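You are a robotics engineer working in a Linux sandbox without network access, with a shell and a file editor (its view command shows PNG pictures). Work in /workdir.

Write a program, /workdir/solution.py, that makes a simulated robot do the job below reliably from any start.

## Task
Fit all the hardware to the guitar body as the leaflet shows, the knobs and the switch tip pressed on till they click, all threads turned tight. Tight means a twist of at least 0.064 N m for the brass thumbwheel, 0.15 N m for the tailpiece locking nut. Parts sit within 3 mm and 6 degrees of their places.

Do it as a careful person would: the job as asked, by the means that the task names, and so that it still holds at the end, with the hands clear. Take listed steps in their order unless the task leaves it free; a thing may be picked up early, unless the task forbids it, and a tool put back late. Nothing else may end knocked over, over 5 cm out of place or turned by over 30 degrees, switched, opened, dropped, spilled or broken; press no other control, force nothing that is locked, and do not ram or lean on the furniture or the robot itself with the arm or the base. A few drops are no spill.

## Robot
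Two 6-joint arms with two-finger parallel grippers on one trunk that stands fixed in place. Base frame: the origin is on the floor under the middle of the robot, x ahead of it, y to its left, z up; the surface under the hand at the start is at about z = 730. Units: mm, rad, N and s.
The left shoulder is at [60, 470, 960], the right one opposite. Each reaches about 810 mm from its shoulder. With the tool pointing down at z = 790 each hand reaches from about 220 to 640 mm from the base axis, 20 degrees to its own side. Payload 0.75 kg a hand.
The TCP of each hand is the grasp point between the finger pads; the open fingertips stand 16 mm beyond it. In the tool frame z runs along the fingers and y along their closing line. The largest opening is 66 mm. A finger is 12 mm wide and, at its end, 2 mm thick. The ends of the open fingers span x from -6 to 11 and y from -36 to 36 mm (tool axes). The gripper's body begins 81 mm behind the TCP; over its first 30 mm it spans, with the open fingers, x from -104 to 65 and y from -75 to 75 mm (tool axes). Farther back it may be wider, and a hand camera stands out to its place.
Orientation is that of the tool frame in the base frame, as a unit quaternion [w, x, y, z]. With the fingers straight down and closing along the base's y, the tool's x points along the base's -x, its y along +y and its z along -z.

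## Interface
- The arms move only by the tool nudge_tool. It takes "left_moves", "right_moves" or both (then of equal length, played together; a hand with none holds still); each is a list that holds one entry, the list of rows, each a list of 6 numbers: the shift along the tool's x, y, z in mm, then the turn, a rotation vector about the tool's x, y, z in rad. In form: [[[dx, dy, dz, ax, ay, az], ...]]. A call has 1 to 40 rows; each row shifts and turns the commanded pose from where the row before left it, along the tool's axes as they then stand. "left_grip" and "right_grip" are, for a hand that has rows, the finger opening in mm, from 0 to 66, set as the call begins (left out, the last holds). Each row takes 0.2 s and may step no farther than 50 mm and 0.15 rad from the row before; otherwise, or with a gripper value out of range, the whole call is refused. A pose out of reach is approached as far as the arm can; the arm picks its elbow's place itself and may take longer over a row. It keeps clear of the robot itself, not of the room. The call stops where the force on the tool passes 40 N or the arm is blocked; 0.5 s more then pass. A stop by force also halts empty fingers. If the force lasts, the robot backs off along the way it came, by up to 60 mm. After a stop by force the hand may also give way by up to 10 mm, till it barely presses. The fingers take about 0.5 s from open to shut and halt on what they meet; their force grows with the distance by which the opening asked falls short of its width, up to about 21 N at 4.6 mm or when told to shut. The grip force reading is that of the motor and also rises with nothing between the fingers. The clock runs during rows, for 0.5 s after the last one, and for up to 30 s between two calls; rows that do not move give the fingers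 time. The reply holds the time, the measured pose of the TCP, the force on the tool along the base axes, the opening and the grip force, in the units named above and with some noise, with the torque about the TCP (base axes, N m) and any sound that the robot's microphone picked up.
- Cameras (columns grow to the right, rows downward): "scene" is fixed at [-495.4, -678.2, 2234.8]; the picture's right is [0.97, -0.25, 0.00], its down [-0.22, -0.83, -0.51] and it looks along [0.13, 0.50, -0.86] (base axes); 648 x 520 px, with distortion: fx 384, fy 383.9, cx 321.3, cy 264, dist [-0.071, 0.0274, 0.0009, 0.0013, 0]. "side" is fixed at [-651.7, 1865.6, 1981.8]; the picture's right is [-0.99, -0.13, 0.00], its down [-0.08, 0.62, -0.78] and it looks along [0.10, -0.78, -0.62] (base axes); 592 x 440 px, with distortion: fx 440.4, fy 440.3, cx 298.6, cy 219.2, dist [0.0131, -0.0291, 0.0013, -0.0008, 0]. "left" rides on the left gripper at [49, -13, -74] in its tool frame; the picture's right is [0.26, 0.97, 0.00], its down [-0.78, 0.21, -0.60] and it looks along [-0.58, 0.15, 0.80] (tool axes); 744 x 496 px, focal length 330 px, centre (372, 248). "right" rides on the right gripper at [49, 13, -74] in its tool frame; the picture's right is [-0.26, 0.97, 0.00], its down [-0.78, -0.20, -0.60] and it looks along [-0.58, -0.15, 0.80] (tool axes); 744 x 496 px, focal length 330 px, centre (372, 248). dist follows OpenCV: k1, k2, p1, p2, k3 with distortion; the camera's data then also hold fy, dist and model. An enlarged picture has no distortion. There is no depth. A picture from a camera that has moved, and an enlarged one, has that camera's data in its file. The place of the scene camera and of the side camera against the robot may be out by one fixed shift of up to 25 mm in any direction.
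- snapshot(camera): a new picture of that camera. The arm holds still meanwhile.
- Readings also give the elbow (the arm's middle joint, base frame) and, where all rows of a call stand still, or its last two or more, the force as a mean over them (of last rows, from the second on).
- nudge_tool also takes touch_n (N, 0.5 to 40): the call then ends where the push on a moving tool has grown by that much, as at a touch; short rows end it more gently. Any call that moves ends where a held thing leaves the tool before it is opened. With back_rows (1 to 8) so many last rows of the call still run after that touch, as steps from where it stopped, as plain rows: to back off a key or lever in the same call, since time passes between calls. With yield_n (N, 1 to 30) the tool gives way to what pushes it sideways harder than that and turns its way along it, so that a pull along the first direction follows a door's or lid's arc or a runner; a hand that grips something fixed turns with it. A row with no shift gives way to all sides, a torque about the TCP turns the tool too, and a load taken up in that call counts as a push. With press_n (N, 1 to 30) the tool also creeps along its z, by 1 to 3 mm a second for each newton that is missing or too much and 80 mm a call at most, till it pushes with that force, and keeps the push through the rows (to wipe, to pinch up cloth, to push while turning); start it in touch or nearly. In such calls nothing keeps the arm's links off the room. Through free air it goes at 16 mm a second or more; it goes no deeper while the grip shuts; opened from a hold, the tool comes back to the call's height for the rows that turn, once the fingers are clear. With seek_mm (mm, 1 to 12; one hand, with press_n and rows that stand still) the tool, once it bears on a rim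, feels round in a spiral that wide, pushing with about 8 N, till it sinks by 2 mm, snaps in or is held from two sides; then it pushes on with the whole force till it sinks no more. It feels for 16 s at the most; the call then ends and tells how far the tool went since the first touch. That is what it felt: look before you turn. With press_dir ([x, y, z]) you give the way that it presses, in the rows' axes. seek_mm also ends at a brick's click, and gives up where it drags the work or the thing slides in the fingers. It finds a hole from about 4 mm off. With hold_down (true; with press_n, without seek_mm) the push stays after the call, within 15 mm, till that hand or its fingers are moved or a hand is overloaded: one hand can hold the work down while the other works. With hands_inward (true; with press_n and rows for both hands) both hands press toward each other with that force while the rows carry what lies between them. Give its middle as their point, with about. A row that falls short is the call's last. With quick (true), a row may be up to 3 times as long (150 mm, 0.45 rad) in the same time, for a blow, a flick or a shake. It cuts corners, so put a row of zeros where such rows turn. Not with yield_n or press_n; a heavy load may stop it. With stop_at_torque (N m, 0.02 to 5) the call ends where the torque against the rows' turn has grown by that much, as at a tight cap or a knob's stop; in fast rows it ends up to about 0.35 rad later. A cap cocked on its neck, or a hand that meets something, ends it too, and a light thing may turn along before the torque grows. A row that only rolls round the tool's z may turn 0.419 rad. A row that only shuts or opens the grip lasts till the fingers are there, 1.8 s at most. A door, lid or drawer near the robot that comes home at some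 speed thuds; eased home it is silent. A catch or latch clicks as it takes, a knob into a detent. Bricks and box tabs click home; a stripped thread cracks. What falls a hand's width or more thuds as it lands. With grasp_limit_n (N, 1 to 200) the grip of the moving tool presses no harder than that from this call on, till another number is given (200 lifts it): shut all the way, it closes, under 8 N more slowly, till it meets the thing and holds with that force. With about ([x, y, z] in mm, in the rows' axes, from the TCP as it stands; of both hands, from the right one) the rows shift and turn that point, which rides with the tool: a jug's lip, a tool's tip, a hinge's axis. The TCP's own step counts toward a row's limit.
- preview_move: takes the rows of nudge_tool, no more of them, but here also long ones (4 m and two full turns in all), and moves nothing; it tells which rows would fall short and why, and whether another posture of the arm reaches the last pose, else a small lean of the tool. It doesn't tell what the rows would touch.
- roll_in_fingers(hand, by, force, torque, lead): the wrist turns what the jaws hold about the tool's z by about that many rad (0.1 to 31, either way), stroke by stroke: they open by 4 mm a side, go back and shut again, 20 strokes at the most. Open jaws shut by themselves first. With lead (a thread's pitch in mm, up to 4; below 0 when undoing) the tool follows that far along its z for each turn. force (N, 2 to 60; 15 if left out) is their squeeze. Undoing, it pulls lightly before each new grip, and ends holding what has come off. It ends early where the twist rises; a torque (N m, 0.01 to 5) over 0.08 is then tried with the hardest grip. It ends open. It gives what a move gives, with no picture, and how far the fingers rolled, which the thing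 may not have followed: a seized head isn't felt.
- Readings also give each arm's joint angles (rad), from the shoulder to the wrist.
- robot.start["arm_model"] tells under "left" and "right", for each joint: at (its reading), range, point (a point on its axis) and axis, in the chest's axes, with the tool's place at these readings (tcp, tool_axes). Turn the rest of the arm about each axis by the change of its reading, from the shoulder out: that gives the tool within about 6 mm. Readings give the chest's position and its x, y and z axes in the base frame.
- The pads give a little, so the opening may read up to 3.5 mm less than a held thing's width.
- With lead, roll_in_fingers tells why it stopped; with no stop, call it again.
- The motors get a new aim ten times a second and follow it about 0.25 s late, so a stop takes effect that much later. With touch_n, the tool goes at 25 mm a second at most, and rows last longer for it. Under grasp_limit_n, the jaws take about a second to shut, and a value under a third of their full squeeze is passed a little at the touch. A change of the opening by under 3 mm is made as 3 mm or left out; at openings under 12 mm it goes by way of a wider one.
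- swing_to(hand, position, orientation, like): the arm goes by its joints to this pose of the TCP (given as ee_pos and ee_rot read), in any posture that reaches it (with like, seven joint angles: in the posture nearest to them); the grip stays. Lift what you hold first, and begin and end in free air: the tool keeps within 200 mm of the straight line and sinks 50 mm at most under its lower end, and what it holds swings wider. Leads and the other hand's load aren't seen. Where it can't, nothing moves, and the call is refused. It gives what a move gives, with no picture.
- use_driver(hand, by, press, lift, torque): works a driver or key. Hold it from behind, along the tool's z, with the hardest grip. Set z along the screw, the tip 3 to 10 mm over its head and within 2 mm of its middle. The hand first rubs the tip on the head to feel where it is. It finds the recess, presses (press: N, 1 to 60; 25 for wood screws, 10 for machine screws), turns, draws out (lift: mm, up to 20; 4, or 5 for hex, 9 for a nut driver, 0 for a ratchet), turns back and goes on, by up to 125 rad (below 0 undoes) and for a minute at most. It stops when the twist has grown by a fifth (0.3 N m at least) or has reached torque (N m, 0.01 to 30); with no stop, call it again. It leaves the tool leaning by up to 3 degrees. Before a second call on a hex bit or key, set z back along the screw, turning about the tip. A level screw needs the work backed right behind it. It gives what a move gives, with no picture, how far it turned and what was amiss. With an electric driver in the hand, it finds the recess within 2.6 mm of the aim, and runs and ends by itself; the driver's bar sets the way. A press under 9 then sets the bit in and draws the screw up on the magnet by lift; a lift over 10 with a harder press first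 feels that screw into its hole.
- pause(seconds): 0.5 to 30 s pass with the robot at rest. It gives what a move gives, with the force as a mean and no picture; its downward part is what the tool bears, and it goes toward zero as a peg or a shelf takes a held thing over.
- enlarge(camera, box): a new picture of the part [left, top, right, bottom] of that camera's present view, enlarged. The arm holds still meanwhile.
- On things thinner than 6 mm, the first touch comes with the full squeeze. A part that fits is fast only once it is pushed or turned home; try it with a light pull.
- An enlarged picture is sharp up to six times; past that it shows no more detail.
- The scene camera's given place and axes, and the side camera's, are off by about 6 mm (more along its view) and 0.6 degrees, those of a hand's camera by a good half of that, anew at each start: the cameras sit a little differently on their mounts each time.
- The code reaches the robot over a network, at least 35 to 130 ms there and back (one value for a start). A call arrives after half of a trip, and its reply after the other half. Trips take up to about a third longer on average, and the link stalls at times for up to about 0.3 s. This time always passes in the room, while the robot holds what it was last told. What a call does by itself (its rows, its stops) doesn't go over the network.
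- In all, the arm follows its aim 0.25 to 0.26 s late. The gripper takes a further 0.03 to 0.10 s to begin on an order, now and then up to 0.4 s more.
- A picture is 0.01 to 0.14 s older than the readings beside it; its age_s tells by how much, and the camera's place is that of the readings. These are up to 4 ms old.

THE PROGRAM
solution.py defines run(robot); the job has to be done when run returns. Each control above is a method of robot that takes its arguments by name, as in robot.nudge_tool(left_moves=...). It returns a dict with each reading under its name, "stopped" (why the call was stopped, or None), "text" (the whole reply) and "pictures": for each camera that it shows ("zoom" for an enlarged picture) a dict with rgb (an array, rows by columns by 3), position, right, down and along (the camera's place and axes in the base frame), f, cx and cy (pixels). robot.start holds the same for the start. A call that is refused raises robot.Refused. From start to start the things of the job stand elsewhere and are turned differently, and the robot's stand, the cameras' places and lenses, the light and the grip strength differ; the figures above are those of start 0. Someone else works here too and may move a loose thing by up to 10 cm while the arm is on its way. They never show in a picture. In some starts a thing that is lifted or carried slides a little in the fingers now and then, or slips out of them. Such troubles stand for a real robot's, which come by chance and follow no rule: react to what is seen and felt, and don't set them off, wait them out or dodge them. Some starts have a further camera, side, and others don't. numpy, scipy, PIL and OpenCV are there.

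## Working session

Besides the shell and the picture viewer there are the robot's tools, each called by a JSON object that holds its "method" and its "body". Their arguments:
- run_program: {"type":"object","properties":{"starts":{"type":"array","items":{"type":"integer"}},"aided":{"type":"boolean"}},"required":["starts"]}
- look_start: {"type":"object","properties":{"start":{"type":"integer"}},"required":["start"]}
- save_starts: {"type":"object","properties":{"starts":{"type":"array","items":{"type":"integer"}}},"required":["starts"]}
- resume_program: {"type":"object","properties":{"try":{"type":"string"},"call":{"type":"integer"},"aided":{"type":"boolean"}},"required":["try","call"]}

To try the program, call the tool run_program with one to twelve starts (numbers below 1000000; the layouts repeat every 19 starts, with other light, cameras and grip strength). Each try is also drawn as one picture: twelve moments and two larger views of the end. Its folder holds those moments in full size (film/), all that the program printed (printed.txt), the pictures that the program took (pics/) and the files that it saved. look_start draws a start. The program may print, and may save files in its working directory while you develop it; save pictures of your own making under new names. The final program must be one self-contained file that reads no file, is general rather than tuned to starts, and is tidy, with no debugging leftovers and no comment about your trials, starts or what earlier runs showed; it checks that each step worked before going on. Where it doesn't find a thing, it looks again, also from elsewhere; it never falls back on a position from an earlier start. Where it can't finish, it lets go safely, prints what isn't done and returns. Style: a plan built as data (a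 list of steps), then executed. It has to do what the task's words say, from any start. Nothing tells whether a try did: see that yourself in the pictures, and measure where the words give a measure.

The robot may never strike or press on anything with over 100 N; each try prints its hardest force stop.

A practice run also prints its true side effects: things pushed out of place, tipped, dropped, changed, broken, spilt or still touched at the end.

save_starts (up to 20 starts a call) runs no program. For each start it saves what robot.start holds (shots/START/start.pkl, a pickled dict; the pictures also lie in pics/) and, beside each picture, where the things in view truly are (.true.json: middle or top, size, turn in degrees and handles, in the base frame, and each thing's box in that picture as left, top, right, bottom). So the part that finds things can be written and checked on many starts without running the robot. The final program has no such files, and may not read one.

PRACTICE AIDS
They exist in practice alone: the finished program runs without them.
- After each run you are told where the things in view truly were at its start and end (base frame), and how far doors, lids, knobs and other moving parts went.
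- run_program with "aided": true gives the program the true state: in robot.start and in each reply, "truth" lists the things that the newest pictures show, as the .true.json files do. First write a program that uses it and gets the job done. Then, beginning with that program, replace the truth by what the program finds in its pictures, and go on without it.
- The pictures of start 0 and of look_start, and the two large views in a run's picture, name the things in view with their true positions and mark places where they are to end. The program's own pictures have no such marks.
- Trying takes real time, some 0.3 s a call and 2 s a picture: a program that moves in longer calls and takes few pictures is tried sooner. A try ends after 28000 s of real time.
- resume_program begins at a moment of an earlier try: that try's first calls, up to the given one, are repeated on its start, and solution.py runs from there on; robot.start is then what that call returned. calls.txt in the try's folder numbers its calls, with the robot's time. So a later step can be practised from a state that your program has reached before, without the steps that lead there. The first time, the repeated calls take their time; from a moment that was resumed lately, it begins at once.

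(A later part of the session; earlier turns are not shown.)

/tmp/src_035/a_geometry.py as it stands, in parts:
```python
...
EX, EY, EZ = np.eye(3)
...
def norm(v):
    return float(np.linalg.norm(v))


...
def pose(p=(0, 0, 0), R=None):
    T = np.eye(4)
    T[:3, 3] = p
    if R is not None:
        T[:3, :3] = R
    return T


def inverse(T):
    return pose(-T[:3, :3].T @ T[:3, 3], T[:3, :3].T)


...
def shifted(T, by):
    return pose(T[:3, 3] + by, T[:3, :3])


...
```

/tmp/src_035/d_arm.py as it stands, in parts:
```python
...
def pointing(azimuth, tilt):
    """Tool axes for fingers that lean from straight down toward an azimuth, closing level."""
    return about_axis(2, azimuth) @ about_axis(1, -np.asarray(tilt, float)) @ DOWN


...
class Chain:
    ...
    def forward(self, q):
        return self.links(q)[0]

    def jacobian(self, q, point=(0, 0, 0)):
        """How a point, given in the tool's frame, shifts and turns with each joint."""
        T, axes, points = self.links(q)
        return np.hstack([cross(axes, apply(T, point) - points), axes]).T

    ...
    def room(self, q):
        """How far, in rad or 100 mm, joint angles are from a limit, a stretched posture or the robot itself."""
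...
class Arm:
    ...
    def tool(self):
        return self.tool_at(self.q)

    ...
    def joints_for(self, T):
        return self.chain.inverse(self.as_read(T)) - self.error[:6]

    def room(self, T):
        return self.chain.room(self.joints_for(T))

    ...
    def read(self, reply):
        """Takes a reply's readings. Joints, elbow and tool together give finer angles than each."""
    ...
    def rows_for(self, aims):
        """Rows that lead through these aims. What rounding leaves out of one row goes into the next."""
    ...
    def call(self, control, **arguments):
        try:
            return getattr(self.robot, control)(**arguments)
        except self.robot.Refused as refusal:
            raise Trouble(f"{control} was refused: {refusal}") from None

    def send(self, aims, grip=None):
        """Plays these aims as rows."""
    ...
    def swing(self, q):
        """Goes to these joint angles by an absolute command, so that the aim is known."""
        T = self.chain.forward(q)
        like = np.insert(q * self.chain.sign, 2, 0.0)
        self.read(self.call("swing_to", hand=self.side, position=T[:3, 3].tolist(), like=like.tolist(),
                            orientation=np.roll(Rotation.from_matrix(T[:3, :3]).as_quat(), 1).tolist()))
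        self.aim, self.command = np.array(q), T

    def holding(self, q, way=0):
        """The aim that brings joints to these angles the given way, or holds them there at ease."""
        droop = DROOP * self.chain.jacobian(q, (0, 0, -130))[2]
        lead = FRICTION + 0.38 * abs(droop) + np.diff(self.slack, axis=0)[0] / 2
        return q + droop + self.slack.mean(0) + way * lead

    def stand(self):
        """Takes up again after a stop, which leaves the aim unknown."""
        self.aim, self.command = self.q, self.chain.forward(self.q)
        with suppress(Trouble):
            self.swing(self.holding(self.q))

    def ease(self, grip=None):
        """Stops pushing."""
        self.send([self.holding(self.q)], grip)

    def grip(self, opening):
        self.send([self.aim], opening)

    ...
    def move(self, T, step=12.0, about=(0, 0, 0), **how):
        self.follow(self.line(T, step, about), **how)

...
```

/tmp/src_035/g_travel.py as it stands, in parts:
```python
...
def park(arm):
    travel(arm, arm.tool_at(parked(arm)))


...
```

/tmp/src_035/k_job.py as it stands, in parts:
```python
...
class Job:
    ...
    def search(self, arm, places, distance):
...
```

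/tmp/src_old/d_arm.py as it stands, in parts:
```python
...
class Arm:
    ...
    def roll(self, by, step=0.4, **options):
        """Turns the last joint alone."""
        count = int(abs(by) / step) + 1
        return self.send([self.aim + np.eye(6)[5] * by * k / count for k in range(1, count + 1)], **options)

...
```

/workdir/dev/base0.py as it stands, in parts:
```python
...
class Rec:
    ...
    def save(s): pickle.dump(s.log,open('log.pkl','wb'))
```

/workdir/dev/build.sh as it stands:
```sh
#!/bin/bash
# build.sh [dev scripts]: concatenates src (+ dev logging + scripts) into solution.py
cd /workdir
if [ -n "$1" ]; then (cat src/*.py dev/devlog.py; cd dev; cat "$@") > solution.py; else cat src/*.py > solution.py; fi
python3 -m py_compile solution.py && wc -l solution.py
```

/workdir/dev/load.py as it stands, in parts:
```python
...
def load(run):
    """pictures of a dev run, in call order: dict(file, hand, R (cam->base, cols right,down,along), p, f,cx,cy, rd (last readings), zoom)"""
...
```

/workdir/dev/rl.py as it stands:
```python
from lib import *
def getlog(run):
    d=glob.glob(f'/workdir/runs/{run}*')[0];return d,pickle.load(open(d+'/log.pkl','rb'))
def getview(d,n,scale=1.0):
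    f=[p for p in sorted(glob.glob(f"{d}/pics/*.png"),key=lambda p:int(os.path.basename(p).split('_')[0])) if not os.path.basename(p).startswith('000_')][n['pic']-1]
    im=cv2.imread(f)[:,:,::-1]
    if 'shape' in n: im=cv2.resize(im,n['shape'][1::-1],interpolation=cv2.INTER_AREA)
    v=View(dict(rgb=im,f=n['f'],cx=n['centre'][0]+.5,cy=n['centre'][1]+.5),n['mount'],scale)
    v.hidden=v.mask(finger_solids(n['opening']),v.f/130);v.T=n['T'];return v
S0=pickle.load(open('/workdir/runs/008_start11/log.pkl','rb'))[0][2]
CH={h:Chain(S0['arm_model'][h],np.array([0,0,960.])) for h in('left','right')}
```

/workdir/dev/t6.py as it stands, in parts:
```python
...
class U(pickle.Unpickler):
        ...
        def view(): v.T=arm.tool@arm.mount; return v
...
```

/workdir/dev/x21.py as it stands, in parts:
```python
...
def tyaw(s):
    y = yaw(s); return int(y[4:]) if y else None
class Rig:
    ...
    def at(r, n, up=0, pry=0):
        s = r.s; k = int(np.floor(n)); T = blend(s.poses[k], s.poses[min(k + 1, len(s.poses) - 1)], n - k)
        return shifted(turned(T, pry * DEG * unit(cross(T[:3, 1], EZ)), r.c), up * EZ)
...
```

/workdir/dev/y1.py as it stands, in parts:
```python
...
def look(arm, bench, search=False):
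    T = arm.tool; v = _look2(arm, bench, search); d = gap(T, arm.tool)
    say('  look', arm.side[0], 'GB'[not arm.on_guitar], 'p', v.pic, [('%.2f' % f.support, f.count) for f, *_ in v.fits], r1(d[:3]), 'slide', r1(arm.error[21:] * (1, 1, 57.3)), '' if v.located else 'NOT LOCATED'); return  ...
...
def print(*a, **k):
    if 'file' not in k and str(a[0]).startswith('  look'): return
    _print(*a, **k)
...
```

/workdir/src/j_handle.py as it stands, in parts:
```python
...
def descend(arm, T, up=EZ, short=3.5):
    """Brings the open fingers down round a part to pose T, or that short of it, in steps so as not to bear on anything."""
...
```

```bash
cd /workdir/dev; export PYTHONPATH=$PYTHONPATH:.; cat > fr.py <<'EOF'
from rl import *
import sys
rows=[]
for d in sorted(glob.glob('/workdir/runs/03[456]_*')):
    if not os.path.exists(d+'/log.pkl'): continue
    L=pickle.load(open(d+'/log.pkl','rb')); calls={e[1]:e for e in L if e[0]=='call'}
    for e in L:
        if e[0]=='follow':
            n=e[1]; c=n['call']; s=n['side']; ch=CH[s]; q=n['q']; rep=calls[c][4]
            if calls.get(c-1,[0,0,''])[2]!='swing_to': continue
            P=np.vstack([n['q0'],n['path']]); way=P[-1]-P[max(-5,-len(P))]
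            mono=np.all(np.sign(np.diff(P[-5:],axis=0))==np.sign(way),axis=0)&(abs(way)>0.02)
            lever=-ch.jacobian(q,(0,0,-130))[2]; J=ch.jacobian(q)
            rows.append(np.r_[(n['aim']-q)*1000,np.sign(way)*mono,lever,rep[s+'_contact_force'],rep[s+'_wrist_torque'],q,int(d[-3:].strip('t'))])
R=np.array(rows); print(len(R)); np.save('fr.npy',R)
for j in range(6):
    m=R[:,6+j]!=0; w=R[m,6+j]; lv=R[m,12+j]; t=R[m,j]
    A=np.c_[np.ones(m.sum()),lv/100,w,w*abs(lv)/100]
    c,*_=np.linalg.lstsq(A,t,rcond=None); r=t-A@c
    se=np.sqrt(np.diag(np.linalg.pinv(A.T@A)))*r.std()
    print(' j',j,m.sum(),'lever %.0f..%.0f'%(lv.min(),lv.max()),'lag',c.round(2),'+-',se.round(2),'res %.1f'%r.std())
EOF
python3 fr.py
```

```text
1196
 j 0 903 lever 0..0 lag [-0.1   0.    5.03  0.  ] +- [0.07 0.   0.07 0.  ] res 2.0
 j 1 875 lever 194..638 lag [ 4.18 -5.16  0.44  2.54] +- [0.65 0.13 0.65 0.13] res 3.0
 j 2 977 lever 155..342 lag [-2.23 -2.52  6.25  0.51] +- [1.55 0.55 1.55 0.55] res 4.9
 j 3 767 lever -51..59 lag [ 0.1  -9.46  1.88  2.16] +- [0.11 0.71 0.19 1.06] res 3.0
 j 4 904 lever -59..49 lag [-0.31 -5.12  1.2   2.48] +- [0.13 1.05 0.2  1.48] res 3.9
 j 5 1148 lever -0..0 lag [-0.28  0.    5.78  0.  ] +- [0.12 0.   0.12 0.  ] res 4.1
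```

```bash
cd /workdir/dev; export PYTHONPATH=$PYTHONPATH:.; cat > jumps.py <<'EOF'
from rl import *
import sys,re
CENTRE = {k: v for ks, v in [((0,), (449,-50)), ((1,4,10,14,18), (449,50)), ((2,), (499,0)), ((3,8,9), (549,0)), ((5,), (499,-50)), ((6,11,12,15), (449,0)), ((7,), (449,100)), ((13,), (499,100)), ((16,), (499,50)), ((17,), (549,100))] for k in ks}
for d in sorted(glob.glob('/workdir/runs/03[256]_*')):
    if not os.path.exists(d+'/log.pkl'): continue
    L=pickle.load(open(d+'/log.pkl','rb')); calls={e[1]:e for e in L if e[0]=='call'}; c0=CENTRE[int(d.split('start')[1])%19]
    place=None; prev=None
    for l in open(d+'/detail.txt'):
        if m:=re.search(r'STEP (.*) at \((.*), (.*)\)',l): place=(int(m[2]),int(m[3])) if 'nut' in m[1] else None; prev=None
        if place and (m:=re.match(r'\[(\d+).*wring (\[.*?\]) pad (\[.*?\]) yaw (.*)',l)):
            n,y=int(m[1]),int(m[4]); k=len(eval(m[2]))
            if prev is not None:
                dy=(prev[0]-y+180)%360-180
                if prev[1]<k*15-12 and dy>=4 and prev[1]<16:
                    o=[]
                    for c in range(n-k-1,n+1):
                        r=calls[c][4]; t=[t for t in r.get('truth',[]) if 'nut' in t['name'] and norm(np.array(t['centre'][:2])-c0-place)<12]
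                        o.append('%s/%.1f/%d'%(int(t[0]['yaw']) if t else '-',r['left_gripper_width'],r['left_gripper_force']))
                    print(d[-4:],n,m[2],m[3],*o)
                prev=(y,dy)
            else: prev=(y,99)
EOF
python3 jumps.py
```

```text
1007 888 [24, 6] [-0.1, -0.5, -0.2] -174/33.7/0 -173/16.8/33 -178/16.8/33 -178/16.8/33
1010 993 [23, 21] [0.4, -0.9, -0.0] 131/33.8/0 131/17.0/32 131/16.8/32 120/16.8/32
1013 874 [8, 10, 19] [-0.5, -0.3, -1.0] -104/34.2/0 -104/16.9/22 -105/17.3/22 -105/16.9/23 -109/17.1/23
1017 1145 [20, 9] [-0.0, 0.2, 0.0] -66/33.8/0 -66/16.8/33 -71/16.8/33 -71/17.0/32
1020 1067 [4, 18, 23] [-0.0, -0.6, -0.7] -83/33.8/0 -83/16.8/30 -84/16.9/30 -86/16.8/30 -97/16.9/30
1024 1240 [19, -1] [0.9, 0.7, 0.5] 128/33.7/0 128/16.6/32 122/16.9/32 122/16.6/32
1026 976 [15, 16] [0.7, 2.7, 0.1] -15/34.0/0 -15/17.0/32 -15/16.8/32 -20/16.8/32
1026 985 [2, 22, 10] [1.0, 1.1, 0.1] -20/33.8/0 -20/16.8/31 -20/16.8/31 -23/16.8/31 -24/16.8/32
1027 889 [31, 16] [-0.1, 0.6, -0.1] 34/33.6/0 34/16.7/32 30/16.8/33 30/16.9/32
1027 1027 [11, 16] [0.0, 0.0, -0.0] 170/33.8/0 170/16.8/33 166/17.0/32 166/16.7/33
1030 1087 [19, 3] [-0.1, 0.0, -0.1] 81/33.8/0 81/16.7/32 70/16.9/33 69/16.7/33
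1030 1096 [20, 12] [0.0, 0.2, -0.6] 69/33.8/0 69/16.7/32 66/16.7/32 64/16.9/33
1034 1074 [13, 16] [-0.3, 0.2, -0.0] 90/33.8/0 90/16.8/33 84/17.0/32 84/16.6/33
1044 1143 [21, 17] [0.2, -1.5, -0.0] -110/33.8/0 -110/16.8/33 -115/16.8/32 -120/17.0/33
t418 320 [8, 14, 7] [0.2, 0.4, -1.0] -166/33.9/0 -166/17.0/30 -166/16.6/30 -173/17.0/29 -174/17.0/30
t423 549 [12, 2] [-0.5, -0.2, 1.6] -146/33.6/0 -146/16.6/32 -151/17.0/33 -151/16.6/32
t425 526 [22, 0] [0.3, 0.9, -0.7] 166/34.0/0 166/16.7/27 161/16.9/28 161/16.7/28
```

```bash
cd /workdir
cat > dev/x22.py <<'EOF'
STATE = '/workdir/runs/036_start425/state356.pkl'
def experiment(r):
    arm = r.arm
    for tq in (0.3, 0.4, 0.55):
        look(arm, r.s.bench); descend(arm, r.at(r.n)); arm.grip(0)
        rep = arm.read(arm.call('roll_in_fingers', hand='left', by=1.5, force=60, torque=tq, lead=0.9))
        print('ROLL', tq, tyaw(r.s), rep['fingers rolled'], rep['strokes'], rep['stopped'])
        arm.stand(); arm.grip(r.s.wide); arm.move(shifted(arm.tool, 16 * EZ)); arm.move(r.at(10, 16)); r.n = 10
    park(arm)
    q = arm.chain.inverse(pose((560, 470, 1330), pointing(0, 1.5))); print(q, arm.chain.room(q)); out = []
    for rep in range(2):
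        for way in (1, -1):
            q[5] = -2.9 * way; arm.swing(q)
            for a in np.arange(-2.6, 2.91, 0.25):
                q[5] = a * way; arm.send([q.copy()]); t = []
                for _ in range(3):
                    t.append(arm.torque @ arm.chain.forward(arm.q)[:3, 2])
                    if len(t) < 3: arm.send([q.copy()])
                out.append((way, q[5], 1000 * (q[5] - arm.q[5]), np.mean(t)))
    np.save('roll.npy', out)
EOF
dev/build.sh y1.py x21.py x22.py; cd dev; python3 -c "
from rl import *
c=CH['left']
for p in [(560,470,1330),(500,470,1400),(450,470,1450)]:
    q=c.inverse(pose(p,pointing(0,1.5))); print(q,c.room(q))"
```

```text
2455 solution.py
[ 0.   -0.16  1.47  0.    0.34  0.  ] 0.035457438912369243
[ 0.   -0.26  1.31  0.    0.59  0.  ] 0.29019860809728953
[ 0.   -0.3   1.14  0.    0.8   0.  ] 0.5007255508896056
```

```bash
cd /workdir; sed -i 's/(560, 470, 1330)/(450, 470, 1450)/' dev/x22.py; dev/build.sh y1.py x21.py x22.py
```

```text
2455 solution.py
```

{"method": "resume_program", "body": {"try": "036_start425", "call": 356, "aided": true}}

```text
start 425: the program ran to its end; ended at 938 s after 317 calls; force stops 0; side effects: none; picture: runs/039_start425/film.png
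truly, at the start (base frame, mm): maple pickup shim middle [451.0, -140.0, 743.0], turned 79.0 degrees; nickel pickup middle [460.0, -302.0, 740.0], turned -82.0 degrees; pickup surround middle [550.0, -158.0, 750.0], turned -90.0 degrees; maple pickup shim middle [339.0, -188.0, 743.0], turned 170.0 degrees; nickel pickup middle [440.0, -234.0, 749.0], turned -90.0 degrees; pickup surround middle [550.0, -234.0, 750.0], turned -90.0 degrees; six-saddle bridge middle [532.0, 390.0, 752.0], turned 0.0 degrees; tailpiece bar middle [578.0, 390.0, 754.0], turned 0.0 degrees; brass thumbwheel middle [482.0, 440.0, 749.0], turned 90.0 degrees; tailpiece locking nut middle [440.0, 486.0, 739.0], turned 2.0 degrees; brass thumbwheel middle [482.0, 388.0, 749.0], turned 90.0 degrees; tailpiece locking nut middle [430.0, 405.0, 745.0], turned 69.0 degrees; white volume knob middle [371.0, 336.0, 746.0], turned -138.0 degrees; white volume knob middle [285.0, 399.0, 746.0], turned 143.0 degrees; black tone knob middle [270.0, 154.0, 742.0], turned -17.0 degrees; black tone knob middle [317.0, 329.0, 746.0], turned 69.0 degrees
truly, at the end (base frame, mm): maple pickup shim middle [451.0, -140.0, 743.0], turned 79.0 degrees; nickel pickup middle [460.0, -302.0, 740.0], turned -82.0 degrees; pickup surround middle [550.0, -158.0, 750.0], turned -90.0 degrees; maple pickup shim middle [339.0, -188.0, 743.0], turned 170.0 degrees; nickel pickup middle [440.0, -234.0, 749.0], turned -90.0 degrees; pickup surround middle [550.0, -234.0, 750.0], turned -90.0 degrees; six-saddle bridge middle [532.0, 390.0, 752.0], turned 0.0 degrees; tailpiece bar middle [447.0, 202.0, 792.0], turned -90.0 degrees; brass thumbwheel middle [482.0, 440.0, 749.0], turned 90.0 degrees; brass thumbwheel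 middle [482.0, 388.0, 749.0], turned 90.0 degrees; tailpiece locking nut middle [407.0, 202.0, 802.0], turned 91.0 degrees; white volume knob middle [371.0, 336.0, 746.0], turned -138.0 degrees; white volume knob middle [285.0, 399.0, 746.0], turned 143.0 degrees; black tone knob middle [270.0, 154.0, 742.0], turned -17.0 degrees; black tone knob middle [317.0, 329.0, 746.0], turned 69.0 degrees; yellow power plug middle [543.0, -449.0, 736.0], turned 92.0 degrees
ROLL 0.3 92 1.501 3 None
ROLL 0.4 92 1.501 2 None
ROLL 0.55 91 1.501 2 None
[ 0.   -0.3   1.14  0.    0.8   0.  ] 0.5009442298170004
```

```bash
cd /workdir; python3 -c "
import numpy as np,glob
np.set_printoptions(precision=3,suppress=True,linewidth=200)
R=np.load(glob.glob('runs/039*/roll.npy')[0]); w,a,lag,t=R.T
A=np.c_[w*0+1,np.sin(a),np.cos(a),w,w*abs(np.sin(a)),w*abs(np.cos(a))]
for y in (lag,t):
    c=np.linalg.lstsq(A[:,:5],y,rcond=None)[0]; r=y-A[:,:5]@c; print(c,np.sqrt(np.diag(np.linalg.inv(A[:,:5].T@A[:,:5])))*r.std(),r.std())
print((t*100).round().astype(int)[:46]); print(lag.round().astype(int)[:46])"
```

```text
[-2.116  0.079  1.516  7.423 -1.243] [0.477 0.642 0.706 1.244 1.688] 4.535731849029856
[ 0.007  0.003 -0.009 -0.099 -0.   ] [0.005 0.006 0.007 0.012 0.016] 0.04302255727029222
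[ -9  -7  -4  -3  -6  -8 -12  -8  -2  -5  -6  -6  -7 -11  -7 -16 -14 -14  -6  -6  -9  -5 -12   7  16  17  15   5  16  15   5   6   9  16   6  16   9  10  13   5  15   7   5   6   6  15]
[ -3   4  -6  -3   4   8  12  12   4   6  -1  -4   4   4  10   5  11   8   3   1   9  -5   4  -9 -10 -15  -7   1 -15  -7  -3  -2 -13 -13  -7  -4   1 -12  -4  -4 -15  -8 -14  -4  -8 -15]
```

```bash
cd /workdir; cat > dev/x22.py <<'EOF'
STATE = '/workdir/runs/036_start425/state356.pkl'
def experiment(r):
    L, R = arms = r.s.arms; park(L); print('awake', L.awake, R.awake)
    def at(arm, d):
        s = 1 if arm is L else -1
        return pose((-60, -100 + s * d, 380), pointing(-s * np.pi / 2, 1.5708))
    for arm in arms:
        arm.on_guitar = False
        q = arm.joints_for(at(arm, 120)); print(q, arm.chain.room(q)); arm.swing(arm.holding(q))
    L.grip(0); R.grip(66)
    for arm in arms: arm.move(at(arm, 40), 10); arm.move(at(arm, 10), 5); print(arm.tool[:3, 3], arm.chain.forward(arm.q)[:3, 3])
    R.view(); R.grip(0); print('width', R.opening)
    for arm in arms: arm.ease()
    R.view(); out = []; base = L.aim.copy()
    def send(a):
        q = base.copy(); q[5] += a
        rep = L.read(L.call('nudge_tool', left_moves=[L.rows_for([q])])); R.read(rep); L.aim = q
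        z = L.chain.forward(L.q)[:3, 2]
        return [a, L.q[5], R.q[5], L.torque @ z, R.torque @ z, R.opening]
    for a in np.r_[np.arange(0, 0.25, 0.015), np.arange(0.25, -0.25, -0.015), np.arange(-0.25, 0.25, 0.015), np.arange(0.25, 0, -0.015)]:
        out.append(np.mean([send(a) for _ in range(3)], 0))
    np.save('two.npy', out); R.grip(66)
EOF
dev/build.sh y1.py x21.py x22.py
```

```text
2457 solution.py
```

{"method": "resume_program", "body": {"try": "036_start425", "call": 356, "aided": false}}

```text
start 425: the program ran to its end; ended at 637 s after 12 calls; force stops 0; side effects: none; picture: runs/040_start425/film.png
truly, at the start (base frame, mm): maple pickup shim middle [451.0, -140.0, 743.0], turned 79.0 degrees; nickel pickup middle [460.0, -302.0, 740.0], turned -82.0 degrees; pickup surround middle [550.0, -158.0, 750.0], turned -90.0 degrees; maple pickup shim middle [339.0, -188.0, 743.0], turned 170.0 degrees; nickel pickup middle [440.0, -234.0, 749.0], turned -90.0 degrees; pickup surround middle [550.0, -234.0, 750.0], turned -90.0 degrees; six-saddle bridge middle [532.0, 390.0, 752.0], turned 0.0 degrees; tailpiece bar middle [578.0, 390.0, 754.0], turned 0.0 degrees; brass thumbwheel middle [482.0, 440.0, 749.0], turned 90.0 degrees; tailpiece locking nut middle [440.0, 486.0, 739.0], turned 2.0 degrees; brass thumbwheel middle [482.0, 388.0, 749.0], turned 90.0 degrees; tailpiece locking nut middle [430.0, 405.0, 745.0], turned 69.0 degrees; white volume knob middle [371.0, 336.0, 746.0], turned -138.0 degrees; white volume knob middle [285.0, 399.0, 746.0], turned 143.0 degrees; black tone knob middle [270.0, 154.0, 742.0], turned -17.0 degrees; black tone knob middle [317.0, 329.0, 746.0], turned 69.0 degrees
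truly, at the end (base frame, mm): maple pickup shim middle [451.0, -140.0, 743.0], turned 79.0 degrees; nickel pickup middle [460.0, -302.0, 740.0], turned -82.0 degrees; pickup surround middle [550.0, -158.0, 750.0], turned -90.0 degrees; maple pickup shim middle [339.0, -188.0, 743.0], turned 170.0 degrees; nickel pickup middle [440.0, -234.0, 749.0], turned -90.0 degrees; pickup surround middle [550.0, -234.0, 750.0], turned -90.0 degrees; six-saddle bridge middle [532.0, 390.0, 752.0], turned 0.0 degrees; tailpiece bar middle [447.0, 202.0, 792.0], turned -90.0 degrees; tailpiece locking nut middle [407.0, 202.0, 802.0], turned 92.0 degrees; white volume knob middle [371.0, 336.0, 746.0], turned -138.0 degrees; white volume knob middle [285.0, 399.0, 746.0], turned 143.0 degrees; black tone knob middle [270.0, 154.0, 742.0], turned -17.0 degrees; black tone knob middle [317.0, 329.0, 746.0], turned 69.0 degrees; switch tip middle [327.0, 427.0, 744.0], turned -49.0 degrees; sunburst guitar body middle [448.0, 100.0, 771.0], turned -90.0 degrees; teal job board middle [444.0, 100.0, 740.0], turned -90.0 degrees
awake True True
[-0.4   0.14  1.88 -1.79  1.25  2.01] -0.2928245073805855
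[ 0.4   0.1   1.93  1.84  1.19 -2.  ] -0.3351280901365137
Traceback (most recent call last):
  File "solution.py", line 2433, in run
    job = load_state(STATE, ROB[0]); ARMS[0] = job.arm; experiment(Rig(job))
                                                        ~~~~~~~~~~^^^^^^^^^^
  File "solution.py", line 2446, in experiment
    for arm in arms: arm.move(at(arm, 40), 10); arm.move(at(arm, 10), 5); print(arm.tool[:3, 3], arm.chain.forward(arm.q)[:3, 3])
                     ~~~~~~~~^^^^^^^^^^^^^^^^^
  File "solution.py", line 790, in move
    self.follow(self.line(T, step, about), **how)
                ~~~~~~~~~^^^^^^^^^^^^^^^^
  File "solution.py", line 781, in line
    raise Trouble(f"the {self.side} arm can't reach there")
<run_path>.Trouble: the left arm can't reach there
```

```bash
cd /workdir; ls; ls runs | tail -20; wc -l src/*.py
```

```text
__pycache__
dev
old
pics
runs
shots
solution.py
src
start0
035_start1026
035_start1027
035_start1029
035_start1030
035_start1031
035_start1034
035_start1037
035_start1040
035_start1043
035_start1044
036_start418
036_start421
036_start423
036_start425
036_start431
036_start435
037_start425
038_start425
039_start425
040_start425
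   120 src/a_geometry.py
   195 src/b_edges.py
   182 src/c_shapes.py
   347 src/d_arm.py
    82 src/e_bench.py
    96 src/f_sight.py
   132 src/g_travel.py
   258 src/h_find.py
   188 src/i_grasp.py
   285 src/j_handle.py
   335 src/k_job.py
  2220 total
```

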